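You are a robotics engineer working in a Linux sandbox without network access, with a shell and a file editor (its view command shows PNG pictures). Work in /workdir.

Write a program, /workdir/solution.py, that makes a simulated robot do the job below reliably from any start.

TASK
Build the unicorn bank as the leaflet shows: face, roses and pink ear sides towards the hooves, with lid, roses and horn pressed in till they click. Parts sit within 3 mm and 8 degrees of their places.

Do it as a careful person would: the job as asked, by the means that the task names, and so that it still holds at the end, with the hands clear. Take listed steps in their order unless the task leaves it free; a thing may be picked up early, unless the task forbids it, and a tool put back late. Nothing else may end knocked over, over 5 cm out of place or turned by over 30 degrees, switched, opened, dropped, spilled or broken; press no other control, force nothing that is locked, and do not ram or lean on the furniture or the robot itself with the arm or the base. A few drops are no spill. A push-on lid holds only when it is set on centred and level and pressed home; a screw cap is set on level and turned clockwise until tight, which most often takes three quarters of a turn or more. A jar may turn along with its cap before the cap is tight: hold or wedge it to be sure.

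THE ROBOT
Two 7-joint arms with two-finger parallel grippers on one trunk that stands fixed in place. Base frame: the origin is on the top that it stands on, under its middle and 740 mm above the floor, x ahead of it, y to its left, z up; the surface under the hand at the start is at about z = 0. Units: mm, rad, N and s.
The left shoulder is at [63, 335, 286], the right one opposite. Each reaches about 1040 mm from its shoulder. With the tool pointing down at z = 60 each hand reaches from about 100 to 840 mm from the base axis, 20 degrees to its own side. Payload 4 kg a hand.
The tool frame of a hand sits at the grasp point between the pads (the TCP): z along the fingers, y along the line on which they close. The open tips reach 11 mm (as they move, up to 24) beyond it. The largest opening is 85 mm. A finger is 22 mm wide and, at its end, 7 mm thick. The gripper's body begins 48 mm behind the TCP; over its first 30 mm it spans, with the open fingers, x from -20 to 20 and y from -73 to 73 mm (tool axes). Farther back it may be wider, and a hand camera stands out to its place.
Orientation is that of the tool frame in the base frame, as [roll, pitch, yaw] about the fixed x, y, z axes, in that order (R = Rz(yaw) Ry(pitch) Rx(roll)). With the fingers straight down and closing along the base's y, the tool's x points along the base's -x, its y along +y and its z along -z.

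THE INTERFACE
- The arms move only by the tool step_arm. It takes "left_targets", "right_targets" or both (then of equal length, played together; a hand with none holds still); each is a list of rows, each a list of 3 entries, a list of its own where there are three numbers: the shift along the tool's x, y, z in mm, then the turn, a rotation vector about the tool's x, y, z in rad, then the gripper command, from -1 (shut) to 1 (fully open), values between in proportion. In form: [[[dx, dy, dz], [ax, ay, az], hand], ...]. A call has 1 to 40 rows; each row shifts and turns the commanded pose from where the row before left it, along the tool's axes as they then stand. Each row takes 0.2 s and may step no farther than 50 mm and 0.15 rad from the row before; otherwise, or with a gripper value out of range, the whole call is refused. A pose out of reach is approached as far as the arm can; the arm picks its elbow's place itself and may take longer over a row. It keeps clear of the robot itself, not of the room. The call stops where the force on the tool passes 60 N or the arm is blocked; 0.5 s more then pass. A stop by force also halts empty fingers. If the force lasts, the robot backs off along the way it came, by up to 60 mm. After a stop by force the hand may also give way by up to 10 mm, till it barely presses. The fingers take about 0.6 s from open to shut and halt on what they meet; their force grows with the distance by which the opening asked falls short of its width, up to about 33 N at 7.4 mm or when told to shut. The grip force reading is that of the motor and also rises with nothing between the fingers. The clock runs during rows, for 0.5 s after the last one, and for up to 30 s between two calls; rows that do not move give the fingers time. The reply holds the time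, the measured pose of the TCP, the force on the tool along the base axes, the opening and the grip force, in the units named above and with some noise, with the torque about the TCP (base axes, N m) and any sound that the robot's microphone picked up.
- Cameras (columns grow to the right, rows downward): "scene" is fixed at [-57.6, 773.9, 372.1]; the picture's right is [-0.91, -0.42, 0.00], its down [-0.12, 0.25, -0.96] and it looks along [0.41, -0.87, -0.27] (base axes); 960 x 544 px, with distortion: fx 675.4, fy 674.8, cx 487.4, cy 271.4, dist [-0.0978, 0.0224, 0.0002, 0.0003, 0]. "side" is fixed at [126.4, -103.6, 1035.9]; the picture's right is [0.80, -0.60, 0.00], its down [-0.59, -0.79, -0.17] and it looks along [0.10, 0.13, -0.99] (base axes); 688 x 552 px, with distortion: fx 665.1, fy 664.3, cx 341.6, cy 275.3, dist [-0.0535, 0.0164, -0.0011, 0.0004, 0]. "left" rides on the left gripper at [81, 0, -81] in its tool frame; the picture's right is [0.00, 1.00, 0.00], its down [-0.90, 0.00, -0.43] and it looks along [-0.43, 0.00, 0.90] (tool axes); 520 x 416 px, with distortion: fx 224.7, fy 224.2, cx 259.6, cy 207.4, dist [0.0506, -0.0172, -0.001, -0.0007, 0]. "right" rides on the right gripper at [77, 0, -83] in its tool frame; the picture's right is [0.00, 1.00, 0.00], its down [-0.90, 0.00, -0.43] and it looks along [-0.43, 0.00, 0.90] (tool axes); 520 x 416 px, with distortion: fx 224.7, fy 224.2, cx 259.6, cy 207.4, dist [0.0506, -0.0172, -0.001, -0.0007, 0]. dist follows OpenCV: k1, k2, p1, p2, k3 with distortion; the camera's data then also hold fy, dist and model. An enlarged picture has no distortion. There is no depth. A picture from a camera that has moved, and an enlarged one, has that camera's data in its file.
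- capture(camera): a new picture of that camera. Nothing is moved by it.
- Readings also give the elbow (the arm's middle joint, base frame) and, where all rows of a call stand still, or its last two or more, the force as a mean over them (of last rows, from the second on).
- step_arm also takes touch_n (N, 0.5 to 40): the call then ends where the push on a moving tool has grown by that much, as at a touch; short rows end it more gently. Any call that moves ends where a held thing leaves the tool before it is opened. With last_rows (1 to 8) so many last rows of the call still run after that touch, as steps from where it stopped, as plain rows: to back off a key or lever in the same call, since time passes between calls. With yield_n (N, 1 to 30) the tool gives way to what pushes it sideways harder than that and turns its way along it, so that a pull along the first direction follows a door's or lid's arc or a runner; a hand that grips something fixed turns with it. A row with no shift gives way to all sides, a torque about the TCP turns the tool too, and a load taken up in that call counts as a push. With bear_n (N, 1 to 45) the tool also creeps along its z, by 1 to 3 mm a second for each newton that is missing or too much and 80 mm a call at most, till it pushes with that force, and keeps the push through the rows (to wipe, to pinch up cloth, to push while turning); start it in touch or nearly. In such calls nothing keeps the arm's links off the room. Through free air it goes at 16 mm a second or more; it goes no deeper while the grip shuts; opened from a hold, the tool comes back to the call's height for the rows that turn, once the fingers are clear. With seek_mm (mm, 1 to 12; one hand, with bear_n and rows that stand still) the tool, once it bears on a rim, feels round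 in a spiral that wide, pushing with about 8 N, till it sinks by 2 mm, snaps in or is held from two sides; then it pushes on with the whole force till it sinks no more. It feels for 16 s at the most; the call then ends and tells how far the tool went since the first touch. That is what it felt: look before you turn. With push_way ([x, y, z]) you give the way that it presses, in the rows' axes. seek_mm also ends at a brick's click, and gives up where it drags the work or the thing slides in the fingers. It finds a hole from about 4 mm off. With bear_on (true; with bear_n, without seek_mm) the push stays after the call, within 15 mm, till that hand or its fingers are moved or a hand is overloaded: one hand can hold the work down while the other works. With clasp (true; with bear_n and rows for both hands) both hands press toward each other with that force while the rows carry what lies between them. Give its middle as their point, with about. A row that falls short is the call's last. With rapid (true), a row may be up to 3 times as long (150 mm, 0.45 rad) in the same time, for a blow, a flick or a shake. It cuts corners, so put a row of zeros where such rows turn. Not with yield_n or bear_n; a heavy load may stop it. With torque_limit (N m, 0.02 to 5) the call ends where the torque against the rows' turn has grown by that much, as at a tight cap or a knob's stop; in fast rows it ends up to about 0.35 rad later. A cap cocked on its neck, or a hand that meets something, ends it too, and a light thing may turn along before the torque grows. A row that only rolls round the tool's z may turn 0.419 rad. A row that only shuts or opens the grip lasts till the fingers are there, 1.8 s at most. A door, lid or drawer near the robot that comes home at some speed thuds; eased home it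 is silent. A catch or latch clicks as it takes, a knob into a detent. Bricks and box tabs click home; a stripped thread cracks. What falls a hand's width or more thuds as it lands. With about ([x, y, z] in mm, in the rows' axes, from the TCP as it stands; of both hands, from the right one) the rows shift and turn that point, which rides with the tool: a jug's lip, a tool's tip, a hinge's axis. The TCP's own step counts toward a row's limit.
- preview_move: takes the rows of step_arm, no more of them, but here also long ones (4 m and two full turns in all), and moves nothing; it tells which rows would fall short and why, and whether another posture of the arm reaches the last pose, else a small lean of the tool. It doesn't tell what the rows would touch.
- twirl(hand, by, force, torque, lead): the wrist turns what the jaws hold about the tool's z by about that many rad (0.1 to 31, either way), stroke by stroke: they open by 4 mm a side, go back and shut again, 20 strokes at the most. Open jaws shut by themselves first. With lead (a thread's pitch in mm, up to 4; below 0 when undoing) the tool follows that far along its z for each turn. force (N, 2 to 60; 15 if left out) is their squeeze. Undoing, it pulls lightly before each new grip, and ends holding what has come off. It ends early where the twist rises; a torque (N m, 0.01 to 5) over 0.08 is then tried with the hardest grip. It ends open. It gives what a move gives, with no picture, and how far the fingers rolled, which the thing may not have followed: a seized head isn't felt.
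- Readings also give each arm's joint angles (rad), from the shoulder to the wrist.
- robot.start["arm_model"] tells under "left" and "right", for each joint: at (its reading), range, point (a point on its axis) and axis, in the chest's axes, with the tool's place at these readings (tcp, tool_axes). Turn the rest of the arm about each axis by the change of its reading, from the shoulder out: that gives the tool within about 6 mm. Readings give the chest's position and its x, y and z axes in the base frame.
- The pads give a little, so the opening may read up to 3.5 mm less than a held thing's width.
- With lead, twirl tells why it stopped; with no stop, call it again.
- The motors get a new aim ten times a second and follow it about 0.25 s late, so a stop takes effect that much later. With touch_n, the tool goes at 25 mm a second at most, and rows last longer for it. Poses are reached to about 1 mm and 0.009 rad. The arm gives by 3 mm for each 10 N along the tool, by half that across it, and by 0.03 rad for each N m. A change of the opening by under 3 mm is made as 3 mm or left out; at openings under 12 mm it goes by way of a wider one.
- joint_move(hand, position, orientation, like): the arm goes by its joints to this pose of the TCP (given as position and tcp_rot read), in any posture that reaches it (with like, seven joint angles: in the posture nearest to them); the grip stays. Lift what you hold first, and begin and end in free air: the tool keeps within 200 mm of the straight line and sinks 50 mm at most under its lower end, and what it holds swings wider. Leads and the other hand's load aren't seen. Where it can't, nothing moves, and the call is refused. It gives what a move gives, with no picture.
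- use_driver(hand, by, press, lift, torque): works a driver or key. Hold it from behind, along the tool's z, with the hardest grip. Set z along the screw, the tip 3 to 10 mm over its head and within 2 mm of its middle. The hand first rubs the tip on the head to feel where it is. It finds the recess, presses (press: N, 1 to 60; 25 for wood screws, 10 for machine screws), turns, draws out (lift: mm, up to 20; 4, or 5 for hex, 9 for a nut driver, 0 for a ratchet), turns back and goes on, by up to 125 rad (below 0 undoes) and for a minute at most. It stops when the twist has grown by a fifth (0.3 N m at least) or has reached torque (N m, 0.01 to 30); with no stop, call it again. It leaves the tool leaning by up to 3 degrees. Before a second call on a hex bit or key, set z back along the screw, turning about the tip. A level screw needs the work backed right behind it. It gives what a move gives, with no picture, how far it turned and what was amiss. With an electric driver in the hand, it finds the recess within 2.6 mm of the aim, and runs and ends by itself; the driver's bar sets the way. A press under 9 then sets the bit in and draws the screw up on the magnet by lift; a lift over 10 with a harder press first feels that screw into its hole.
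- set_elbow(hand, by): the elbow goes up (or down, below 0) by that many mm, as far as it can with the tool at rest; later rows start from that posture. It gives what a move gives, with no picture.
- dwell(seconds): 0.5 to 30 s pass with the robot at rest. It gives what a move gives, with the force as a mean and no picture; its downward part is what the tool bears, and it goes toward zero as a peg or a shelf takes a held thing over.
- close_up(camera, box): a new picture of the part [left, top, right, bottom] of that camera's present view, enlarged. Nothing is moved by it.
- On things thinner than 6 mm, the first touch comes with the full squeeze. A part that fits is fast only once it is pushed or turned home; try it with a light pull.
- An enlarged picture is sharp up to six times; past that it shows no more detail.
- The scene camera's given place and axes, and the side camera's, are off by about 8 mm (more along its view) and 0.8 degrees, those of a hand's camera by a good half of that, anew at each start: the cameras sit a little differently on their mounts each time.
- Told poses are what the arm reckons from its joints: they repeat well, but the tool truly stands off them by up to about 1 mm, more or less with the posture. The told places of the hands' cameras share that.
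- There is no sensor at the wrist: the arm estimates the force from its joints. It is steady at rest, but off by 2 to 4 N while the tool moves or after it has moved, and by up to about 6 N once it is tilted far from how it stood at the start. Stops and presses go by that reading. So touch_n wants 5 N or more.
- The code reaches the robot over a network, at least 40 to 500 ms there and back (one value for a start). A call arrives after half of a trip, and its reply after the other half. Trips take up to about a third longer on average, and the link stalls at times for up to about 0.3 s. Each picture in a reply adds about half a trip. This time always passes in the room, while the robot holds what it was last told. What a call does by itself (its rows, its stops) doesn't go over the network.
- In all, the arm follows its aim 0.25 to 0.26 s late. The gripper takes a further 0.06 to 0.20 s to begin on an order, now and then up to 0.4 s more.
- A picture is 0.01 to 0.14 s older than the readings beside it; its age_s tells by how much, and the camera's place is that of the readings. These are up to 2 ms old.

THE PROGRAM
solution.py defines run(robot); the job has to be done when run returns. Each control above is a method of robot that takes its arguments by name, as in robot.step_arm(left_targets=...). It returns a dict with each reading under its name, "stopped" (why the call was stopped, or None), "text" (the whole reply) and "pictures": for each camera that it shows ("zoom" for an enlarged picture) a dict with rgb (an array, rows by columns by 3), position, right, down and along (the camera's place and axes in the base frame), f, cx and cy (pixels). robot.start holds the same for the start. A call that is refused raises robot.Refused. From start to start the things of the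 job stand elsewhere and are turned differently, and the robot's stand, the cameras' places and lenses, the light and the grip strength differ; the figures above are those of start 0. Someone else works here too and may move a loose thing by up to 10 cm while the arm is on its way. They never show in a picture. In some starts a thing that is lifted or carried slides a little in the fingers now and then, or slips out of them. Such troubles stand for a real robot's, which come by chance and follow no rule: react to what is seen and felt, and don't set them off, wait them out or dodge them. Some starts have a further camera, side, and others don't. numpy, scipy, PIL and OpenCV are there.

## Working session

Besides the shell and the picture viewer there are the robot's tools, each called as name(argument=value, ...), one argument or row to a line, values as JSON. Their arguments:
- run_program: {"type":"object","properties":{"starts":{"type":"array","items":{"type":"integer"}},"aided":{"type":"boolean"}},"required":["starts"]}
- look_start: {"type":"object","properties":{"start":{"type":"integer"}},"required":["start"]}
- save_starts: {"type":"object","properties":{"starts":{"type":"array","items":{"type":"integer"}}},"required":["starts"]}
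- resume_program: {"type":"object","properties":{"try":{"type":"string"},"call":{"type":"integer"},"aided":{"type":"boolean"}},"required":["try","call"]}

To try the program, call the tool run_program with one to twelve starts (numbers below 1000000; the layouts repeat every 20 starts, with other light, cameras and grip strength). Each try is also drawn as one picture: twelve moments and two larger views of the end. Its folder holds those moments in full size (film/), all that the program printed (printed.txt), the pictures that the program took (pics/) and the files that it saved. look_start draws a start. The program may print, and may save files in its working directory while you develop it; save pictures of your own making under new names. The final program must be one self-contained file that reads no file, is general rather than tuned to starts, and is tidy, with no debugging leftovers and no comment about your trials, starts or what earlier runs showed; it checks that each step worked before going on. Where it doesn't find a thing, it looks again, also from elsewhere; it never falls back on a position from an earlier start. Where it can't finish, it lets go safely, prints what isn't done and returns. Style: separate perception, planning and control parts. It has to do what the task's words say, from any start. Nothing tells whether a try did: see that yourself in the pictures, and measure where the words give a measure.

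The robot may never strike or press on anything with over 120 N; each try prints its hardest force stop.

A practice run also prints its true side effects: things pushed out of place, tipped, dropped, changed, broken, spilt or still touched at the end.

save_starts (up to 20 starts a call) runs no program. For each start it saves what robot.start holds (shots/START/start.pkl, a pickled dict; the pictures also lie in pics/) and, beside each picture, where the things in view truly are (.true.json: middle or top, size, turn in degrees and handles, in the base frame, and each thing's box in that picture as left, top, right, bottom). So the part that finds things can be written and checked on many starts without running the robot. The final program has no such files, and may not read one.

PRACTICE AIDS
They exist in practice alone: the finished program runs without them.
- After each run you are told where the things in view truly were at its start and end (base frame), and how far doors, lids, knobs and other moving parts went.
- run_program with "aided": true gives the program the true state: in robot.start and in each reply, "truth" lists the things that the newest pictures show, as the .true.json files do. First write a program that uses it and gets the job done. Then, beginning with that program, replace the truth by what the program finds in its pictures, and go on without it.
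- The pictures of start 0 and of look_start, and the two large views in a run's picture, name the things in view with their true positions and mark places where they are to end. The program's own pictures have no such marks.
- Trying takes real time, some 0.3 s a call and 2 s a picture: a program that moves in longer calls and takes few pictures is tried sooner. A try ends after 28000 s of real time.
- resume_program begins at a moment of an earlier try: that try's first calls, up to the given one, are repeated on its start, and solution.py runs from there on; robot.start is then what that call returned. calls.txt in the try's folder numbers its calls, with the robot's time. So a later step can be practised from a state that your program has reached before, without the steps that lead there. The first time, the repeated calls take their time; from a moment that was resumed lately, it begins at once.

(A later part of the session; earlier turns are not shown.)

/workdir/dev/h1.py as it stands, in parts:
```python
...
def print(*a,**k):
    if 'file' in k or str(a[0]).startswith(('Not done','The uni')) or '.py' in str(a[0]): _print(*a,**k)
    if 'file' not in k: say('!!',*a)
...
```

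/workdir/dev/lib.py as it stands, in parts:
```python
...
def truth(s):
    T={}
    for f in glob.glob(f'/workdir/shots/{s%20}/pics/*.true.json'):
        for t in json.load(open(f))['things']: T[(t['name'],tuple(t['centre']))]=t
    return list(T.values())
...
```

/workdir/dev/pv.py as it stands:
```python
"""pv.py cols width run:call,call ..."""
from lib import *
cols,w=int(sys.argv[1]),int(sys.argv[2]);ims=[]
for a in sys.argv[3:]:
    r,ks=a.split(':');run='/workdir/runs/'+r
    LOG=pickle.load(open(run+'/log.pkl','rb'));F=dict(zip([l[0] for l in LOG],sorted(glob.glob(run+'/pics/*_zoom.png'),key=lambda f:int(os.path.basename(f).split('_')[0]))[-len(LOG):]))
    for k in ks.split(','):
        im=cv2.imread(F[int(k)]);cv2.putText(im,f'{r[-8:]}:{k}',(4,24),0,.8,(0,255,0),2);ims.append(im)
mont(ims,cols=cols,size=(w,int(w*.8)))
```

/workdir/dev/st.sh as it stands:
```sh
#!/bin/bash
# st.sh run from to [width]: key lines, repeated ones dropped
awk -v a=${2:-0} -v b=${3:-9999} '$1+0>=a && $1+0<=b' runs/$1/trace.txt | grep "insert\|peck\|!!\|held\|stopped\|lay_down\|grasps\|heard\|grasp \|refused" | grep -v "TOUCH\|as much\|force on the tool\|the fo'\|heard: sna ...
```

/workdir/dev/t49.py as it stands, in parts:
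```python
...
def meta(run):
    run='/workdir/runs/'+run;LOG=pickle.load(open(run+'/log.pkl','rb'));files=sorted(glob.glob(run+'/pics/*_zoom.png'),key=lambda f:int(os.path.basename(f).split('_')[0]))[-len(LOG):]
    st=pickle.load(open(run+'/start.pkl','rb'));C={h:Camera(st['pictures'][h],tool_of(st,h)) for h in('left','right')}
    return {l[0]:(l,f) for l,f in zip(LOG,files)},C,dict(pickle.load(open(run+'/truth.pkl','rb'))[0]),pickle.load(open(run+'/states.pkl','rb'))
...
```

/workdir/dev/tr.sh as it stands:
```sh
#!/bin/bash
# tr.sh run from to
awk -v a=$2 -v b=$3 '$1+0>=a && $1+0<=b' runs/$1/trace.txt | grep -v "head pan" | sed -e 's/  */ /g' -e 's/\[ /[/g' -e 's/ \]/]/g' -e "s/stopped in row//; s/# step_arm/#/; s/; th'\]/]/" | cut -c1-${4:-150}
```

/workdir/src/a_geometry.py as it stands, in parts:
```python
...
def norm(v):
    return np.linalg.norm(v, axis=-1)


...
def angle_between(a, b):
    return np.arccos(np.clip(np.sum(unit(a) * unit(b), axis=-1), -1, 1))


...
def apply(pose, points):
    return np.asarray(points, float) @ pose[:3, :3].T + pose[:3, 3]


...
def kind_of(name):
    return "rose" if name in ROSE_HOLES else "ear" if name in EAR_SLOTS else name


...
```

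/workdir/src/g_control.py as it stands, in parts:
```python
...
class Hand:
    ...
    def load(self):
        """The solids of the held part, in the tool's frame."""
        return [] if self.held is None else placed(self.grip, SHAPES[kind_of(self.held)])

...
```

run_program(
  starts=[61,64,65,66,70,71,73,77,60,79,69,75],
  aided=true,
)

```text
start 61: the program ran to its end; ended at 2056 s after 592 calls; force stops 0; side effects: none; picture: runs/043_start61/film.png
truly, at the start (base frame, mm): bank cup middle [320.0, -22.0, 45.0], turned -87.0 degrees; face sleeve middle [432.0, 310.0, 47.0], turned 62.0 degrees; foam ear middle [365.0, -200.0, 35.0], turned -90.0 degrees; foam ear middle [365.0, -255.0, 35.0], turned -90.0 degrees; maned bank lid middle [216.0, 209.0, 27.0], turned 157.0 degrees; peg rose middle [181.0, -289.0, 10.0], turned -20.0 degrees; peg rose middle [247.0, -298.0, 19.0], turned 14.0 degrees; peg rose middle [270.0, -136.0, 10.0], turned 6.0 degrees; peg horn middle [217.0, -248.0, 14.0], turned 178.0 degrees; leaflet middle [580.0, -84.0, 133.0], turned -100.0 degrees; bank second parts board middle [325.0, -255.0, 11.0], turned -90.0 degrees; bank first parts board middle [326.0, 194.0, 5.0], turned -86.0 degrees
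truly, at the end (base frame, mm): bank cup middle [322.0, -22.0, 45.0], turned -87.0 degrees; face sleeve middle [330.0, -21.0, 47.0], turned -87.0 degrees; foam ear middle [337.0, 8.0, 108.0], turned -86.0 degrees; foam ear middle [341.0, -50.0, 108.0], turned -87.0 degrees; maned bank lid middle [330.0, -22.0, 99.0], turned -86.0 degrees; peg rose middle [306.0, 2.0, 96.0], turned -37.0 degrees; peg rose middle [296.0, -24.0, 96.0], turned -164.0 degrees; peg rose middle [309.0, -49.0, 96.0], turned -128.0 degrees; peg horn middle [311.0, -84.0, 8.0], turned 105.0 degrees; bank second parts board middle [324.0, -254.0, 11.0], turned -90.0 degrees
Not done: horn.

start 64: the program ran to its end; ended at 981 s after 472 calls; force stops 0; side effects: none; picture: runs/043_start64/film.png
truly, at the start (base frame, mm): bank cup middle [290.0, 7.0, 45.0], turned -81.0 degrees; face sleeve middle [377.0, 382.0, 47.0], turned 118.0 degrees; foam ear middle [332.0, -163.0, 35.0], turned -93.0 degrees; foam ear middle [329.0, -218.0, 35.0], turned -93.0 degrees; maned bank lid middle [259.0, 157.0, 28.0], turned 71.0 degrees; peg rose middle [451.0, -172.0, 10.0], turned 94.0 degrees; peg rose middle [402.0, 138.0, 14.0], turned -1.0 degrees; peg rose middle [408.0, -135.0, 10.0], turned 169.0 degrees; peg horn middle [255.0, -329.0, 12.0], turned -45.0 degrees; bank first parts board middle [328.0, 240.0, 5.0], turned -67.0 degrees; leaflet middle [599.0, -34.0, 133.0], turned -96.0 degrees; bank second parts board middle [289.0, -216.0, 11.0], turned -93.0 degrees
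truly, at the end (base frame, mm): bank cup middle [290.0, 8.0, 45.0], turned -80.0 degrees; face sleeve middle [298.0, 9.0, 47.0], turned -80.0 degrees; foam ear middle [301.0, 40.0, 108.0], turned -79.0 degrees; foam ear middle [312.0, -17.0, 108.0], turned -79.0 degrees; maned bank lid middle [298.0, 10.0, 99.0], turned -79.0 degrees; peg rose middle [271.0, 31.0, 96.0], turned 38.0 degrees; peg rose middle [264.0, 3.0, 96.0], turned 111.0 degrees; peg rose middle [280.0, -20.0, 96.0], turned -156.0 degrees; peg horn middle [294.0, 9.0, 117.0], turned -153.0 degrees
The unicorn bank is built.

start 65: the program ran to its end; ended at 989 s after 442 calls; force stops 0; side effects: none; picture: runs/043_start65/film.png
truly, at the start (base frame, mm): bank cup middle [263.0, -57.0, 45.0], turned -83.0 degrees; face sleeve middle [284.0, 222.0, 52.0], turned -93.0 degrees; foam ear middle [302.0, -203.0, 35.0], turned -95.0 degrees; foam ear middle [297.0, -257.0, 35.0], turned -95.0 degrees; maned bank lid middle [124.0, 122.0, 26.0], turned -134.0 degrees; peg rose middle [397.0, -288.0, 10.0], turned -173.0 degrees; peg rose middle [363.0, -107.0, 10.0], turned 162.0 degrees; peg rose middle [373.0, -223.0, 11.0], turned -92.0 degrees; peg horn middle [131.0, -96.0, 8.0], turned 78.0 degrees; bank second parts board middle [257.0, -254.0, 11.0], turned -95.0 degrees; leaflet middle [512.0, -29.0, 133.0], turned -89.0 degrees; bank first parts board middle [238.0, 182.0, 5.0], turned -93.0 degrees
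truly, at the end (base frame, mm): bank cup middle [263.0, -56.0, 45.0], turned -83.0 degrees; face sleeve middle [271.0, -55.0, 47.0], turned -83.0 degrees; foam ear middle [277.0, -25.0, 108.0], turned -83.0 degrees; foam ear middle [284.0, -83.0, 108.0], turned -83.0 degrees; maned bank lid middle [271.0, -55.0, 99.0], turned -83.0 degrees; peg rose middle [246.0, -32.0, 96.0], turned 117.0 degrees; peg rose middle [238.0, -59.0, 96.0], turned 49.0 degrees; peg rose middle [252.0, -83.0, 96.0], turned -141.0 degrees; peg horn middle [267.0, -55.0, 117.0], turned 118.0 degrees; bank second parts board middle [258.0, -254.0, 11.0], turned -95.0 degrees
The unicorn bank is built.

start 66: the program ran to its end; ended at 1015 s after 464 calls; force stops 0; side effects: none; picture: runs/043_start66/film.png
truly, at the start (base frame, mm): bank cup middle [248.0, 20.0, 45.0], turned -93.0 degrees; face sleeve middle [350.0, 333.0, 48.0], turned 177.0 degrees; foam ear middle [275.0, -122.0, 35.0], turned -87.0 degrees; foam ear middle [278.0, -177.0, 35.0], turned -87.0 degrees; maned bank lid middle [206.0, 251.0, 28.0], turned 6.0 degrees; peg rose middle [220.0, 131.0, 19.0], turned -7.0 degrees; peg rose middle [144.0, -67.0, 10.0], turned 7.0 degrees; peg rose middle [142.0, -116.0, 19.0], turned -177.0 degrees; peg horn middle [404.0, -93.0, 8.0], turned -116.0 degrees; leaflet middle [542.0, -25.0, 133.0], turned -88.0 degrees; bank first parts board middle [287.0, 206.0, 5.0], turned -95.0 degrees; bank second parts board middle [238.0, -179.0, 11.0], turned -87.0 degrees
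truly, at the end (base frame, mm): bank cup middle [247.0, 20.0, 45.0], turned -94.0 degrees; face sleeve middle [255.0, 19.0, 47.0], turned -94.0 degrees; foam ear middle [267.0, 47.0, 108.0], turned -94.0 degrees; foam ear middle [263.0, -10.0, 108.0], turned -93.0 degrees; maned bank lid middle [255.0, 19.0, 99.0], turned -94.0 degrees; peg rose middle [235.0, 46.0, 96.0], turned -38.0 degrees; peg rose middle [222.0, 22.0, 96.0], turned -114.0 degrees; peg rose middle [231.0, -5.0, 96.0], turned 62.0 degrees; peg horn middle [251.0, 20.0, 117.0], turned 163.0 degrees
The unicorn bank is built.

start 70: the program ran to its end; ended at 1260 s after 565 calls; force stops 0; side effects: none; picture: runs/043_start70/film.png
truly, at the start (base frame, mm): bank cup middle [259.0, 127.0, 45.0], turned -84.0 degrees; face sleeve middle [368.0, 338.0, 52.0], turned -174.0 degrees; foam ear middle [315.0, 0.0, 35.0], turned -90.0 degrees; foam ear middle [315.0, -55.0, 35.0], turned -90.0 degrees; maned bank lid middle [214.0, 355.0, 28.0], turned 136.0 degrees; peg rose middle [189.0, -87.0, 19.0], turned -59.0 degrees; peg rose middle [237.0, 237.0, 11.0], turned 178.0 degrees; peg rose middle [139.0, -102.0, 10.0], turned -115.0 degrees; peg horn middle [381.0, 63.0, 8.0], turned -35.0 degrees; leaflet middle [560.0, 146.0, 133.0], turned -94.0 degrees; bank second parts board middle [275.0, -55.0, 11.0], turned -90.0 degrees; bank first parts board middle [303.0, 341.0, 5.0], turned -96.0 degrees
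truly, at the end (base frame, mm): bank cup middle [257.0, 127.0, 45.0], turned -84.0 degrees; face sleeve middle [266.0, 127.0, 47.0], turned -84.0 degrees; foam ear middle [272.0, 157.0, 108.0], turned -84.0 degrees; foam ear middle [277.0, 100.0, 108.0], turned -83.0 degrees; maned bank lid middle [265.0, 128.0, 99.0], turned -84.0 degrees; peg rose middle [241.0, 151.0, 96.0], turned -166.0 degrees; peg rose middle [232.0, 124.0, 96.0], turned -110.0 degrees; peg rose middle [246.0, 100.0, 96.0], turned -131.0 degrees; peg horn middle [261.0, 127.0, 117.0], turned 137.0 degrees
The unicorn bank is built.

start 71: the program ran to its end; ended at 1048 s after 455 calls; force stops 0; side effects: none; picture: runs/043_start71/film.png
truly, at the start (base frame, mm): bank cup middle [342.0, 30.0, 45.0], turned -90.0 degrees; face sleeve middle [383.0, 372.0, 47.0], turned 84.0 degrees; foam ear middle [365.0, -100.0, 35.0], turned -90.0 degrees; foam ear middle [365.0, -155.0, 35.0], turned -90.0 degrees; maned bank lid middle [224.0, 214.0, 28.0], turned -92.0 degrees; peg rose middle [184.0, -217.0, 10.0], turned 127.0 degrees; peg rose middle [204.0, -160.0, 14.0], turned -106.0 degrees; peg rose middle [443.0, -164.0, 14.0], turned 88.0 degrees; peg horn middle [406.0, -249.0, 17.0], turned -115.0 degrees; leaflet middle [576.0, 36.0, 133.0], turned -98.0 degrees; bank second parts board middle [325.0, -155.0, 11.0], turned -90.0 degrees; bank first parts board middle [292.0, 250.0, 5.0], turned -82.0 degrees
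truly, at the end (base frame, mm): bank cup middle [340.0, 30.0, 45.0], turned -89.0 degrees; face sleeve middle [348.0, 31.0, 47.0], turned -89.0 degrees; foam ear middle [356.0, 60.0, 108.0], turned -89.0 degrees; foam ear middle [358.0, 2.0, 108.0], turned -88.0 degrees; maned bank lid middle [348.0, 30.0, 99.0], turned -89.0 degrees; peg rose middle [325.0, 55.0, 96.0], turned 29.0 degrees; peg rose middle [314.0, 30.0, 96.0], turned -110.0 degrees; peg rose middle [326.0, 4.0, 96.0], turned 48.0 degrees; peg horn middle [344.0, 30.0, 117.0], turned 170.0 degrees
The unicorn bank is built.

start 73: the program ran to its end; ended at 1974 s after 764 calls; force stops 0; side effects: none; picture: runs/043_start73/film.png
truly, at the start (base frame, mm): bank cup middle [303.0, 104.0, 45.0], turned -70.0 degrees; face sleeve middle [314.0, 435.0, 48.0], turned -110.0 degrees; foam ear middle [365.0, -50.0, 35.0], turned -90.0 degrees; foam ear middle [365.0, -105.0, 35.0], turned -90.0 degrees; maned bank lid middle [321.0, 256.0, 28.0], turned -166.0 degrees; peg rose middle [196.0, 231.0, 11.0], turned -80.0 degrees; peg rose middle [215.0, -146.0, 11.0], turned -85.0 degrees; peg rose middle [188.0, -105.0, 10.0], turned 101.0 degrees; peg horn middle [460.0, -117.0, 8.0], turned -48.0 degrees; leaflet middle [601.0, 81.0, 133.0], turned -89.0 degrees; bank first parts board middle [302.0, 304.0, 5.0], turned -90.0 degrees; bank second parts board middle [325.0, -105.0, 11.0], turned -90.0 degrees
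truly, at the end (base frame, mm): bank cup middle [302.0, 104.0, 45.0], turned -72.0 degrees; face sleeve middle [310.0, 107.0, 47.0], turned -72.0 degrees; foam ear middle [309.0, 137.0, 108.0], turned -71.0 degrees; foam ear middle [329.0, 82.0, 108.0], turned -71.0 degrees; maned bank lid middle [310.0, 106.0, 99.0], turned -71.0 degrees; peg rose middle [280.0, 123.0, 96.0], turned 177.0 degrees; peg rose middle [278.0, 95.0, 96.0], turned 138.0 degrees; peg rose middle [297.0, 75.0, 96.0], turned -145.0 degrees; peg horn middle [316.0, 98.0, 117.0], turned -114.0 degrees
Not done: horn.

start 77: the program ran to its end; ended at 1103 s after 436 calls; force stops 0; side effects: none; picture: runs/043_start77/film.png
truly, at the start (base frame, mm): bank cup middle [331.0, 85.0, 45.0], turned -88.0 degrees; face sleeve middle [373.0, 451.0, 49.0], turned -26.0 degrees; foam ear middle [361.0, -50.0, 35.0], turned -97.0 degrees; foam ear middle [354.0, -105.0, 35.0], turned -97.0 degrees; maned bank lid middle [235.0, 336.0, 28.0], turned -158.0 degrees; peg rose middle [179.0, 213.0, 10.0], turned -10.0 degrees; peg rose middle [206.0, -14.0, 10.0], turned 62.0 degrees; peg rose middle [323.0, -46.0, 19.0], turned -52.0 degrees; peg horn middle [382.0, -105.0, 17.0], turned 130.0 degrees; bank first parts board middle [313.0, 339.0, 5.0], turned -87.0 degrees; bank second parts board middle [315.0, -100.0, 11.0], turned -97.0 degrees; leaflet middle [575.0, 89.0, 133.0], turned -90.0 degrees
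truly, at the end (base frame, mm): bank cup middle [330.0, 85.0, 45.0], turned -87.0 degrees; face sleeve middle [339.0, 85.0, 47.0], turned -87.0 degrees; foam ear middle [346.0, 115.0, 108.0], turned -87.0 degrees; foam ear middle [349.0, 57.0, 108.0], turned -87.0 degrees; maned bank lid middle [339.0, 85.0, 99.0], turned -87.0 degrees; peg rose middle [315.0, 110.0, 96.0], turned 151.0 degrees; peg rose middle [305.0, 84.0, 96.0], turned -46.0 degrees; peg rose middle [317.0, 59.0, 96.0], turned -118.0 degrees; peg horn middle [335.0, 85.0, 117.0], turned 177.0 degrees
The unicorn bank is built.

start 60: the program ran to its end; ended at 795 s after 404 calls; force stops 0; side effects: none; picture: runs/043_start60/film.png
truly, at the start (base frame, mm): bank cup middle [323.0, 1.0, 45.0], turned -65.0 degrees; face sleeve middle [390.0, 176.0, 52.0], turned -155.0 degrees; foam ear middle [340.0, -156.0, 35.0], turned -92.0 degrees; foam ear middle [338.0, -210.0, 35.0], turned -92.0 degrees; maned bank lid middle [257.0, 262.0, 28.0], turned -174.0 degrees; peg rose middle [450.0, -314.0, 10.0], turned -97.0 degrees; peg rose middle [414.0, -256.0, 10.0], turned -103.0 degrees; peg rose middle [172.0, -145.0, 10.0], turned -14.0 degrees; peg horn middle [334.0, -111.0, 17.0], turned 177.0 degrees; bank second parts board middle [298.0, -209.0, 11.0], turned -92.0 degrees; bank first parts board middle [347.0, 211.0, 5.0], turned -99.0 degrees; leaflet middle [607.0, 15.0, 133.0], turned -90.0 degrees
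truly, at the end (base frame, mm): bank cup middle [321.0, 1.0, 45.0], turned -66.0 degrees; face sleeve middle [329.0, 4.0, 47.0], turned -67.0 degrees; foam ear middle [325.0, 34.0, 108.0], turned -66.0 degrees; foam ear middle [349.0, -19.0, 108.0], turned -66.0 degrees; maned bank lid middle [329.0, 4.0, 99.0], turned -66.0 degrees; peg rose middle [298.0, 18.0, 96.0], turned 62.0 degrees; peg rose middle [298.0, -10.0, 96.0], turned 45.0 degrees; peg rose middle [319.0, -28.0, 96.0], turned 74.0 degrees; peg horn middle [325.0, 3.0, 117.0], turned 166.0 degrees
The unicorn bank is built.

start 79: the program ran to its end; ended at 901 s after 447 calls; force stops 0; side effects: none; picture: runs/043_start79/film.png
truly, at the start (base frame, mm): bank cup middle [330.0, 158.0, 45.0], turned -100.0 degrees; face sleeve middle [405.0, 463.0, 49.0], turned 154.0 degrees; foam ear middle [354.0, 7.0, 35.0], turned -90.0 degrees; foam ear middle [354.0, -48.0, 35.0], turned -90.0 degrees; maned bank lid middle [280.0, 334.0, 28.0], turned 11.0 degrees; peg rose middle [297.0, 81.0, 10.0], turned 99.0 degrees; peg rose middle [403.0, -130.0, 19.0], turned 87.0 degrees; peg rose middle [238.0, -140.0, 19.0], turned 91.0 degrees; peg horn middle [335.0, -210.0, 8.0], turned -7.0 degrees; bank second parts board middle [314.0, -48.0, 11.0], turned -90.0 degrees; leaflet middle [611.0, 179.0, 133.0], turned -88.0 degrees; bank first parts board middle [348.0, 353.0, 5.0], turned -80.0 degrees
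truly, at the end (base frame, mm): bank cup middle [329.0, 159.0, 45.0], turned -99.0 degrees; face sleeve middle [338.0, 157.0, 47.0], turned -99.0 degrees; foam ear middle [351.0, 184.0, 108.0], turned -99.0 degrees; foam ear middle [342.0, 128.0, 108.0], turned -99.0 degrees; maned bank lid middle [338.0, 158.0, 99.0], turned -99.0 degrees; peg rose middle [319.0, 186.0, 96.0], turned 121.0 degrees; peg rose middle [304.0, 163.0, 96.0], turned 86.0 degrees; peg rose middle [311.0, 136.0, 96.0], turned -155.0 degrees; peg horn middle [334.0, 158.0, 117.0], turned 177.0 degrees
The unicorn bank is built.

start 69: the program ran to its end; ended at 2030 s after 771 calls; force stops 0; side effects: none; picture: runs/043_start69/film.png
truly, at the start (base frame, mm): bank cup middle [356.0, 21.0, 45.0], turned -91.0 degrees; face sleeve middle [444.0, 366.0, 48.0], turned -46.0 degrees; foam ear middle [338.0, -111.0, 35.0], turned -85.0 degrees; foam ear middle [343.0, -166.0, 35.0], turned -85.0 degrees; maned bank lid middle [372.0, 200.0, 28.0], turned -56.0 degrees; peg rose middle [460.0, -136.0, 10.0], turned -85.0 degrees; peg rose middle [187.0, -151.0, 10.0], turned 16.0 degrees; peg rose middle [197.0, -271.0, 10.0], turned -6.0 degrees; peg horn middle [155.0, -78.0, 8.0], turned -153.0 degrees; leaflet middle [614.0, 21.0, 133.0], turned -93.0 degrees; bank first parts board middle [322.0, 277.0, 5.0], turned -117.0 degrees; bank second parts board middle [303.0, -169.0, 11.0], turned -85.0 degrees
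truly, at the end (base frame, mm): bank cup middle [355.0, 20.0, 45.0], turned -91.0 degrees; face sleeve middle [363.0, 20.0, 47.0], turned -90.0 degrees; foam ear middle [373.0, 49.0, 108.0], turned -90.0 degrees; foam ear middle [371.0, -9.0, 108.0], turned -91.0 degrees; maned bank lid middle [363.0, 20.0, 99.0], turned -91.0 degrees; peg rose middle [341.0, 46.0, 96.0], turned 20.0 degrees; peg rose middle [329.0, 20.0, 96.0], turned 121.0 degrees; peg rose middle [340.0, -5.0, 96.0], turned -138.0 degrees; peg horn middle [367.0, 30.0, 115.0], turned -148.0 degrees
Not done: horn.

start 75: the program ran to its end; ended at 758 s after 382 calls; force stops 0; side effects: none; picture: runs/043_start75/film.png
truly, at the start (base frame, mm): bank cup middle [320.0, 150.0, 45.0], turned -83.0 degrees; face sleeve middle [362.0, 522.0, 48.0], turned -171.0 degrees; foam ear middle [334.0, 15.0, 35.0], turned -85.0 degrees; foam ear middle [339.0, -39.0, 35.0], turned -85.0 degrees; maned bank lid middle [232.0, 383.0, 28.0], turned 159.0 degrees; peg rose middle [278.0, -186.0, 10.0], turned -22.0 degrees; peg rose middle [448.0, 2.0, 10.0], turned 34.0 degrees; peg rose middle [203.0, -67.0, 19.0], turned -179.0 degrees; peg horn middle [435.0, -138.0, 8.0], turned 124.0 degrees; leaflet middle [587.0, 124.0, 133.0], turned -88.0 degrees; bank second parts board middle [299.0, -43.0, 11.0], turned -85.0 degrees; bank first parts board middle [301.0, 391.0, 5.0], turned -81.0 degrees
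truly, at the end (base frame, mm): bank cup middle [320.0, 150.0, 45.0], turned -83.0 degrees; face sleeve middle [329.0, 152.0, 47.0], turned -84.0 degrees; foam ear middle [334.0, 181.0, 108.0], turned -83.0 degrees; foam ear middle [341.0, 124.0, 108.0], turned -84.0 degrees; maned bank lid middle [329.0, 151.0, 99.0], turned -83.0 degrees; peg rose middle [303.0, 174.0, 96.0], turned -42.0 degrees; peg rose middle [295.0, 147.0, 96.0], turned 150.0 degrees; peg rose middle [309.0, 123.0, 96.0], turned -158.0 degrees; peg horn middle [325.0, 151.0, 117.0], turned -158.0 degrees; bank first parts board middle [301.0, 391.0, 5.0], turned -81.0 degrees
The unicorn bank is built.
```

```bash
cd /workdir; for s in 64 65 66 70 71 77 60 79 75; do echo -n "$s: "; grep '!!' runs/043_start$s/trace.txt | cut -c1-90 | tr '\n' ';'; echo; done; n=$(grep -m1 "advance .* horn" runs/043_start61/trace.txt | awk '{print $1}'); dev/tr.sh 043_start61 $n 999 | grep -v "fit pink\|fit blue\|fit yellow\|confirm\|TOUCH\|read " | cut -c1-140 | head -70
```

```text
64:   33 !! sleeve: the sleeve has moved;  35 !! sleeve: the sleeve is not where it was seen; 389 !! right ear: the right ear has moved; 472 !! The unicorn bank is built.;
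65:   47 !! sleeve: the fingers shut to 0.0 mm;  51 !! sleeve: the sleeve is not where it was seen; 441 !! The unicorn bank is built.;
66:  231 !! yellow rose: the right arm stopped on its way: stopped (right hand): the held thin; 233 !! yellow rose: the yellow rose has not been seen; 252 !! yellow rose: the right hand has no grasp for it; 262 !! yellow rose: no clear way for the left hand; 464 !! The unicorn bank is built.;
70:   29 !! sleeve: the sleeve is not where it was seen;  62 !! sleeve: no clear way for the left hand; 104 !! lid: the left hand has no grasp for it; 230 !! blue rose: no clear way for the right hand; 444 !! horn: no clear way for the left hand; 473 !! horn: it has left the fingers; 565 !! The unicorn bank is built.;
71:  451 !! The unicorn bank is built.;
77:  141 !! pink rose: the left arm stopped on its way: stopped (left hand): the held thing le; 141 !! pink rose: the pink rose has not been seen; 229 !! blue rose: the blue rose has moved; 434 !! The unicorn bank is built.;
60:   46 !! sleeve: the cup is not where it was seen; 403 !! The unicorn bank is built.;
79:  304 !! left ear: it does not go in; 315 !! left ear: the left hand has no grasp for it; 445 !! The unicorn bank is built.;
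75:   59 !! lid: the left hand has no grasp for it; 170 !! blue rose: the right hand has no grasp for it; 382 !! The unicorn bank is built.;
 405 fit lid [330. -21.5 93.5] yaw -86.2 tilt 0.0 0.87 [-0. -0.5 -0.1]
 405 seated right ear (array([-0.01, 0.21, 0.25]), array([0.3 , 0.03, -0.03]))
 405 advance right horn [1515s]
 407 fit horn [192.1 -243.1 9.] yaw -10.7 tilt 80.0 [0.96 -0.21 0.17] 0.72 [-0.4 0.3 0.7]
 409 fit horn [192. -243.1 9.8] yaw -2.9 tilt 80.7 [0.96 -0.22 0.16] 0.74 [-0.3 0.4 0.3]
 409 building_grasps (92, 6.4, 30) 14.4s
 409 pick right horn [1562s]
 411 grasp [-1.22 -0.05 21.27] point [0.64 0.03 -0.77] cam [-0.77 -0.03 -0.64] tilt 42
 419 leave right open 16.4 11.1 tips 13.8 [-0.9 1.6 0.1]
 421 set_in right horn [1623s]
 422 held horn [1.01 -0.35 1.17] [0.4 0.4 -0.4] op 16.4 sh 1.00 0.82
 424 # joint_move ['heard: thud', 'stopped (right hand): the held thing left the tool; the commanded pose is now the measured one']
 424 !! horn: the right arm stopped on its way: stopped (right hand): the held thing left the tool; the commanded pose is now the measured o
 424 advance left horn [1650s]
 425 !! horn: the horn has not been seen
 425 survey ['horn'] [1658s]
 443 advance right horn [1744s]
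 446 fit horn [293.2 -71.3 13.1] yaw -17.1 tilt 106.0 [0.77 -0.57 -0.28] 0.75 [-0.9 1.2 1.6]
 448 fit horn [291.9 -70.4 12.6] yaw -6.0 tilt 101.3 [0.79 -0.58 -0.2] 0.65 [-0. 0.5 0.1]
 448 building_grasps None 16.1s
 448 building_grasps None 14.6s
 448 shifting_grasps None 2.8s
 448 !! horn: the right hand has no grasp for it
 448 advance left horn [1803s]
 453 fit horn [294.8 -71.7 8.2] yaw -9.1 tilt 106.0 [0.77 -0.57 -0.28] 0.69 [-2.6 1.5 6.5]
 455 fit horn [293.6 -70.9 11.4] yaw -40.5 tilt 101.8 [0.79 -0.58 -0.21] 0.43 [-1.7 1.1 1.6]
 455 building_grasps None 15.4s
 455 building_grasps None 15.2s
 455 shifting_grasps None 2.3s
 455 !! horn: the left hand has no grasp for it
 455 advance right horn [1921s]
 462 fit horn [291.9 -70. 11.4] yaw 4.7 tilt 101.1 [0.79 -0.59 -0.19] 0.75 [0. 0.2 1.3]
 464 fit horn [292.1 -70. 12.5] yaw 1.4 tilt 101.2 [0.79 -0.59 -0.19] 0.62 [-0.1 0.3 0.2]
 464 building_grasps None 13.2s
 464 building_grasps None 11.1s
 464 shifting_grasps None 2.5s
 464 !! horn: the right hand has no grasp for it
 464 advance left horn [2037s]
 469 fit horn [294.2 -72.2 8.4] yaw -0.5 tilt 105.6 [0.78 -0.57 -0.27] 0.68 [-2. 2. 6.1]
 471 fit horn [293.3 -71.6 11.3] yaw -37.4 tilt 102.0 [0.79 -0.58 -0.21] 0.45 [-1.3 1.7 1.7]
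 471 building_grasps None 14.5s
 471 building_grasps None 14.0s
 471 shifting_grasps None 2.9s
 471 !! horn: the left hand has no grasp for it
 471 advance right horn [2138s]
 478 fit horn [292. -70.1 11.9] yaw -3.4 tilt 101.7 [0.78 -0.59 -0.2] 0.76 [-0. 0.3 1.]
 480 fit horn [292.1 -70.1 12.7] yaw -5.8 tilt 101.2 [0.79 -0.59 -0.19] 0.64 [-0.1 0.4 -0.]
 480 building_grasps None 16.9s
 480 building_grasps None 15.8s
 480 shifting_grasps None 2.7s
 480 !! horn: the right hand has no grasp for it
 480 advance left horn [2257s]
 485 fit horn [293.1 -71.8 11.4] yaw -2.9 tilt 104.7 [0.78 -0.57 -0.25] 0.7 [-0.9 1.8 2.8]
 487 fit horn [291.9 -71.1 12.3] yaw -7.1 tilt 101.6 [0.79 -0.58 -0.2] 0.56 [0.1 1.3 0.6]
 487 building_grasps None 13.8s
 487 building_grasps None 11.9s
 487 shifting_grasps None 2.5s
 487 !! horn: the left hand has no grasp for it
 487 advance right horn [2363s]
 494 fit horn [292.3 -69.9 11.4] yaw -7.1 tilt 101.1 [0.79 -0.59 -0.19] 0.76 [-0.3 0.1 1.2]
 496 fit horn [292.3 -70. 12.5] yaw -15.1 tilt 101.5 [0.79 -0.59 -0.2] 0.62 [-0.4 0.2 0.4]
 496 building_grasps None 17.0s
 496 building_grasps None 11.3s
 496 shifting_grasps None 2.9s
 496 !! horn: the right hand has no grasp for it
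 496 advance left horn [2476s]
 501 fit horn [294.1 -71.9 9.6] yaw -6.3 tilt 105.5 [0.78 -0.57 -0.27] 0.66 [-1.9 1.8 4.9]
 503 fit horn [292.2 -70.8 12.] yaw -30.2 tilt 101.6 [0.79 -0.58 -0.2] 0.57 [-0.2 0.9 0.9]
 503 building_grasps None 15.4s
 503 building_grasps None 19.0s
```

```bash
cd /workdir && for s in 73 69; do echo == $s; n=$(grep -m1 "advance .* horn" runs/043_start$s/trace.txt | awk '{print $1}'); dev/tr.sh 043_start$s $n 999 | grep -v "fit pink\|fit blue\|fit yellow\|confirm\|TOUCH\|read \|fit lid" | cut -c1-130 | head -36; done; python3 dev/pv.py 3 400 043_start61:446,448 043_start73:760 043_start69:765 2>&1 | tail -1
```

```text
== 73
 370 seated right ear (array([-0.01, 0.03, 0.75]), array([-0.14, -0.03, -0.07]))
 370 advance right horn [1368s]
 372 fit horn [444.9 -134.7 14.7] yaw 7.8 tilt 104.3 [0.65 0.72 -0.25] 0.71 [-0.7 0.3 -0.7]
 374 fit horn [444.6 -135.2 11.9] yaw -26.9 tilt 101.6 [0.66 0.73 -0.2] 0.68 [-0.5 0.6 0.9]
 374 building_grasps None 15.4s
 374 building_grasps None 17.7s
 374 shifting_grasps (536, 2.2, 30) 4.0s
 374 pick right horn [1432s]
 376 grasp [1.22 4.5 12.91] point [0.25 0.93 0.26] cam [0.07 0.25 -0.97] tilt 3
 382 leave right open 20.5 14.5 tips 4.3 [0. 0. 2.1]
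 384 lay_down right [1496s]
 389 leave right open 30.4 0.0 tips 8.0 [-0.4 0. 2.7]
 393 fit horn [450.2 -338.3 10.1] yaw -10.3 tilt 99.3 [0.01 0.99 -0.16] 0.72 [-0.4 0.3 1.9]
 396 fit horn [450.1 -337.8 12.6] yaw -1.5 tilt 101.3 [0.01 0.98 -0.2] 0.55 [-0.3 0. 0.1]
 396 building_grasps (38, 6.6, 30) 13.7s
 396 pick right horn [1660s]
 397 grasp [-0. 0.17 19.12] point [-0.01 0.94 -0.34] cam [0.01 -0.34 -0.94] tilt 31
 405 leave right open 18.9 16.9 tips 9.0 [-0.9 -0.6 1.]
 407 set_in right horn [1712s]
 408 held horn [-2.91 -0.05 3.39] [-0. -0.7 0.] op 18.9 sh 0.94 0.67
 414 held horn [-1.47 -0.09 3.52] [0.1 -3.7 -0.2] op 18.9 sh 0.93 0.66
 419 held horn [0.04 0. 0.01] [0. -0. -0.] op 18.9 sh 0.99 0.61
 419 insert slant 66 true-est part [-6.7 -0.1 -0.6] bank [-0.4 0.1 3.8]
 423 !! horn: the right hand met something on its way down
 423 leave right open 19.2 17.3 tips 122.5 [-2.4 -1.2 1.9]
 425 advance right horn [1786s]
 425 set_in right horn [1786s]
 426 held horn [0.02 -0.1 -0.] [0. 0. -0.1] op 19.2 sh 1.02 0.69
 431 held horn [0.01 -0. -0.01] [0. -0. -0.] op 19.2 sh 1.01 0.68
 431 insert slant 66 true-est part [-6.8 -0.1 -1.3] bank [-0.4 0.2 4.]
 434 peck False depth 4.0 off [1.4 1.1 7.9] open 19.2
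 437 peck False depth 4.0 off [0. -0.7 8.3] open 19.2
 440 peck False depth 4.0 off [2. -0.7 8.5] open 19.2
 443 peck False depth 4.0 off [-0.8 0.3 8.3] open 19.2
 446 peck False depth 4.0 off [3.9 0.4 8.2] open 19.2
 449 peck False depth 4.0 off [-2.7 -0.2 8.2] open 19.2
== 69
 407 seated right ear (array([-0. , -0.22, -0.02]), array([-0.22, -0.03, -0.09]))
 407 advance right horn [1529s]
 409 fit horn [175.4 -67.5 12.1] yaw 6.3 tilt 101.3 [-0.87 -0.45 -0.2] 0.8 [0.7 0.4 0.7]
 411 fit horn [175.5 -67.4 12.7] yaw 7.1 tilt 101.5 [-0.87 -0.45 -0.2] 0.69 [0.6 0.3 0.1]
 411 building_grasps None 14.6s
 411 building_grasps (39, 7.1, 30) 13.0s
 411 !! horn: the right hand has no grasp for it
 411 advance left horn [1576s]
 416 fit horn [175.6 -68. 9.9] yaw -11.0 tilt 101.0 [-0.87 -0.45 -0.19] 0.82 [0.5 0.8 2.8]
 418 fit horn [175.6 -68. 13.] yaw -27.6 tilt 101.8 [-0.87 -0.45 -0.2] 0.64 [0.5 0.8 -0.]
 418 building_grasps (41, 7.1, 30) 17.6s
 418 pick left horn [1665s]
 420 grasp [-0.11 -0.16 21.18] point [-0.5 -0.71 -0.5] cam [0.29 0.41 -0.87] tilt 42
 429 leave left open 14.4 13.5 tips 8.4 [-1.5 0.1 2.5]
 431 set_in left horn [1736s]
 432 held horn [4.8 0.01 2.81] [-0.6 1.9 1.] op 14.4 sh 0.97 0.75
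 437 held horn [-3.08 0.07 5.05] [0.1 -5.5 0.1] op 14.4 sh 1.00 0.77
 442 held horn [-3.53 0.11 4.87] [0.1 -7. 0.1] op 14.4 sh 1.04 0.76
 447 held horn [0.02 -0.05 0.02] [0.1 0.1 -0.1] op 14.4 sh 1.04 0.78
 447 insert slant 49 true-est part [-6. 0.6 0.3] bank [0.5 0.4 0.]
 451 peck False depth 7.0 off [1.7 -0.3 4.6] open 14.4
 454 peck False depth 7.0 off [-0.3 0.2 5.3] open 14.4
 457 peck False depth 7.0 off [2.8 0.2 5.2] open 14.4
 460 # [' 5 (left hand): the held thing left the tool; the commanded pose is now the measured one']
 460 !! horn: it has left the fingers
 460 leave left open 9.9 0.0 tips 130.1 [-0.7 0.7 2.9]
 462 survey ['horn'] [1849s]
 496 !! horn: not found on the table: horn
 496 advance right horn [2023s]
 497 !! horn: the horn has not been seen
 497 survey ['horn'] [2029s]
 529 !! horn: not found on the table: horn
 529 advance right horn [2200s]
 530 !! horn: the horn has not been seen
 530 survey ['horn'] [2209s]
 562 !! horn: not found on the table: horn
KeyError: 760
```

```bash
cd /workdir && dev/st.sh 043_start73 431 800 150 | head -40; cat dev/pv.py; grep -n "held horn\|held pink\|held blue\|held yellow" runs/043_start*/trace.txt | awk '{print}' | sed 's/runs\/043_start//; s/\/trace.txt:[0-9]*://' | python3 -c "
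import sys,re
for l in sys.stdin:
    v=[float(x) for x in re.findall(r'-?\d+\.\d*',l)]
    if max(map(abs,v[:3]))>2.5: print(l.strip()[:110])
" | head -40
```

```text
 431 held horn [0.01 -0. -0.01] [0. -0. -0.] op 19.2 sh 1.01 0.68
 431 insert slant 66 true-est part [-6.8 -0.1 -1.3] bank [-0.4 0.2 4.]
[1.4,1.1,7.9] [0.,-0.7,8.3] [2.,-0.7,8.5] [-0.8,0.3,8.3] [3.9,0.4,8.2] [-2.7,-0.2,8.2] [3.9,-1.8,8.3] 
 455 # step_arm ['stopped in row 3 (right hand): the held thing left the tool
 455 !! horn: it has left the fingers
 491 !! horn: not found on the table: horn
 491 !! horn: the horn has not been seen
 524 !! horn: not found on the table: horn
 524 !! horn: the horn has not been seen
 557 !! horn: not found on the table: horn
 557 !! horn: the horn has not been seen
 590 !! horn: not found on the table: horn
 590 !! horn: the horn has not been seen
 593 !! horn: the horn has not been seen
 627 !! horn: not found on the table: horn
 627 !! horn: the horn has not been seen
 660 !! horn: not found on the table: horn
 660 !! horn: the horn has not been seen
 693 !! horn: not found on the table: horn
 693 !! horn: the horn has not been seen
 726 !! horn: not found on the table: horn
 726 !! horn: the horn has not been seen
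 759 !! horn: not found on the table: horn
 763 !! Not done: horn.
"""pv.py cols width run:call,call ..."""
from lib import *
cols,w=int(sys.argv[1]),int(sys.argv[2]);ims=[]
for a in sys.argv[3:]:
    r,ks=a.split(':');run='/workdir/runs/'+r
    LOG=pickle.load(open(run+'/log.pkl','rb'));F=dict(zip([l[0] for l in LOG],sorted(glob.glob(run+'/pics/*_zoom.png'),key=lambda f:int(os.path.basename(f).split('_')[0]))[-len(LOG):]))
    for k in ks.split(','):
        im=cv2.imread(F[int(k)]);cv2.putText(im,f'{r[-8:]}:{k}',(4,24),0,.8,(0,255,0),2);ims.append(im)
mont(ims,cols=cols,size=(w,int(w*.8)))
66 427  held horn [-2.25 -0.07  3.31] [ 0.1 -2.2 -0.2] op 20.0 sh 0.92 0.62
69 432  held horn [4.8  0.01 2.81] [-0.6  1.9  1. ] op 14.4 sh 0.97 0.75
69 437  held horn [-3.08  0.07  5.05] [ 0.1 -5.5  0.1] op 14.4 sh 1.00 0.77
69 442  held horn [-3.53  0.11  4.87] [ 0.1 -7.   0.1] op 14.4 sh 1.04 0.76
70 506  held horn [ 0.29 -0.22  4.13] [ 1.4 -1.5 -4. ] op 18.5 sh 0.99 0.74
70 512  held horn [-2.65  0.16  3.39] [-0.2 -2.2  0.1] op 18.5 sh 0.94 0.67
73 408  held horn [-2.91 -0.05  3.39] [-0.  -0.7  0. ] op 18.9 sh 0.94 0.67
73 414  held horn [-1.47 -0.09  3.52] [ 0.1 -3.7 -0.2] op 18.9 sh 0.93 0.66
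```

```bash
cd /workdir/dev && cat > t65.py <<'EOF'
from t49 import *
CEN={'rose':(0,0,2.5),'horn':(0,0,24.25),'ear':(0,0,13.75),'lid':(0,0,5.6),'sleeve':(0,0,-42.5)}
TN={'rose':'peg rose','ear':'foam ear','lid':'maned','sleeve':'face sleeve','horn':'peg horn'}
def held(runs):
    out=[]
    for run in runs:
        try: M,C,T,S=meta(run)
        except Exception as e: continue
        H=pickle.load(open(f'/workdir/runs/{run}/truth.pkl','rb'))[1];marks=[(l,x['n']) for l,x in S]
        first={}
        for n,name,guess in H:
            k=kind_of(name);c=apply(guess,CEN[k]);ts=[t for t in T.get(n,[]) if TN[k] in t['name']]
            if not ts or n not in M: continue
            t=min(ts,key=lambda t:norm(np.array(t['centre'])-c));tool=M[n][0][4]
            pick=max([m for l,m in marks if l=='pick' and m<n],default=0)
            g0=first.setdefault(pick,inverse(tool)@guess)
            out.append(dict(run=run,n=n,name=name,kind=k,tool=tool,g0=g0,guess=guess,pick=pick,centre=np.array(t['centre'],float),tilt=t['tilt'],opening=M[n][0][5]))
    return out
if __name__=='__main__':
    runs=[os.path.basename(r) for r in sorted(glob.glob('/workdir/runs/036_start*')+glob.glob('/workdir/runs/043_start*')+glob.glob('/workdir/runs/03[0-3]_start*'))]
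    D=held(runs);pickle.dump(D,open('held.pkl','wb'));print(len(D))
    for k in('horn','rose','lid','sleeve'):
        rows={}
        for d in D:
            if d['kind']!=k: continue
            p=d['tool']@d['g0'];ax=p[:3,2];cl=d['tool'][:3,1];o=np.cross(ax,cl);o*=np.sign(o@d['tool'][:3,2]+1e-3*o@-d['tool'][:3,0])
            e=np.array([ax,o,cl])@(d['centre']-apply(p,CEN[k]));rows.setdefault((d['run'],d['pick']),[]).append((*e,d['tilt']-np.degrees(angle_between(ax,Z))))
        A=np.array([r[-1] for r in rows.values()]);print(k,len(A),'mean',A.mean(0),'sd',A.std(0))
        for key,r in rows.items():
            r=np.array(r)
            if np.abs(r[:,:3]).max()>2.4 or np.abs(r[:,3]).max()>6: print('  ',key[0][:3],key[0][-2:],key[1],' | '.join(' '.join(f'{x:.0f}' for x in q) for q in r))
EOF
timeout 500 python3 t65.py
```

```text
450
horn 31 mean [-0.791 -0.651 -0.059 -0.396] sd [1.334 2.017 0.549 2.705]
   030 25 393 1 -4 -0 6 | 0 -3 -1 6
   032 31 469 -2 -6 -1 10 | -4 -10 -1 12 | -2 -10 -0 -6 | -2 -10 -1 -13 | -3 -10 -0 -13
   043 69 418 -6 2 -0 -1 | -5 1 0 -0 | -6 1 -0 -1 | -6 2 0 -1
   043 70 492 -2 1 1 -1 | -3 2 1 -4 | -3 2 1 -2
rose 93 mean [-0.917 -0.803 -0.006 -1.944] sd [0.815 1.135 1.027 2.534]
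   030 t9 151 0 -1 0 -0 | -3 -4 -4 -2
   030 t9 197 -5 -0 3 3 | -3 2 2 -4
   032 24 179 -0 -1 -2 -0 | -2 -4 -0 -3
   032 31 184 -1 -3 -0 -0 | -0 -3 1 3
   032 33 320 -3 -1 -1 -1 | -2 -1 -1 -5
   032 37 164 -2 -1 -2 -2 | -2 -3 -1 -2
   032 37 212 -1 -4 -1 -2 | -2 -4 -2 -4
   032 39 132 -1 -0 1 1 | -2 -3 1 3
   036 42 218 -1 0 1 -2 | -3 -1 1 1 | -2 -1 0 -6
   036 43 144 -2 -1 2 -1 | -1 -3 0 1
   036 44 276 1 -0 0 -3 | 0 -0 -1 3 | -0 -0 -0 -7
   043 60 187 -3 -1 -1 -1 | -1 -0 -0 -4
   043 61 172 -2 -1 0 -1 | -2 -1 1 2 | -1 -1 1 -7
   043 64 181 -0 -2 0 1 | -1 -3 0 -1
   043 64 252 -2 -3 -0 -3 | -2 -2 -2 -4
   043 66 295 -1 0 -1 -1 | -3 -1 -1 -3
   043 69 220 -3 -2 2 1 | -2 -2 2 -5
   043 70 241 -1 -1 -1 -1 | -2 -0 -2 1 | -2 -0 -2 -9
   043 77 276 -2 -0 -1 -2 | -2 -1 -1 0 | -2 -1 -1 -8
lid 32 mean [-0.158  0.011  0.067 -0.084] sd [1.302 0.598 0.53  2.718]
   032 31 86 0 0 1 -0 | -4 0 0 8
   036 41 66 -2 -0 -1 -2 | -2 -1 -0 -1
   043 64 80 1 -1 -0 -0 | -2 1 -0 6 | -4 2 0 -1 | -4 2 1 -10
sleeve 34 mean [ 1.113  0.059 -0.02  -0.261] sd [2.565 0.636 0.568 0.17 ]
   030 32 38 1 1 0 0 | 6 1 -0 -0
   032 26 30 0 -0 -1 0 | 3 -0 -0 -0
   036 41 31 1 0 0 -0 | -3 1 1 -0 | -3 -0 1 -0
   036 42 30 -0 1 1 0 | 3 0 0 -0 | 3 0 -1 -1
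   036 44 33 -0 -1 0 0 | 4 -0 -1 -0 | 4 0 -0 -0 | 10 -0 0 -0
   036 53 58 0 -0 -1 -0 | 5 -1 1 -0 | 7 -0 -0 -0
   043 70 45 -0 -0 1 -0 | 5 1 -0 -0
```

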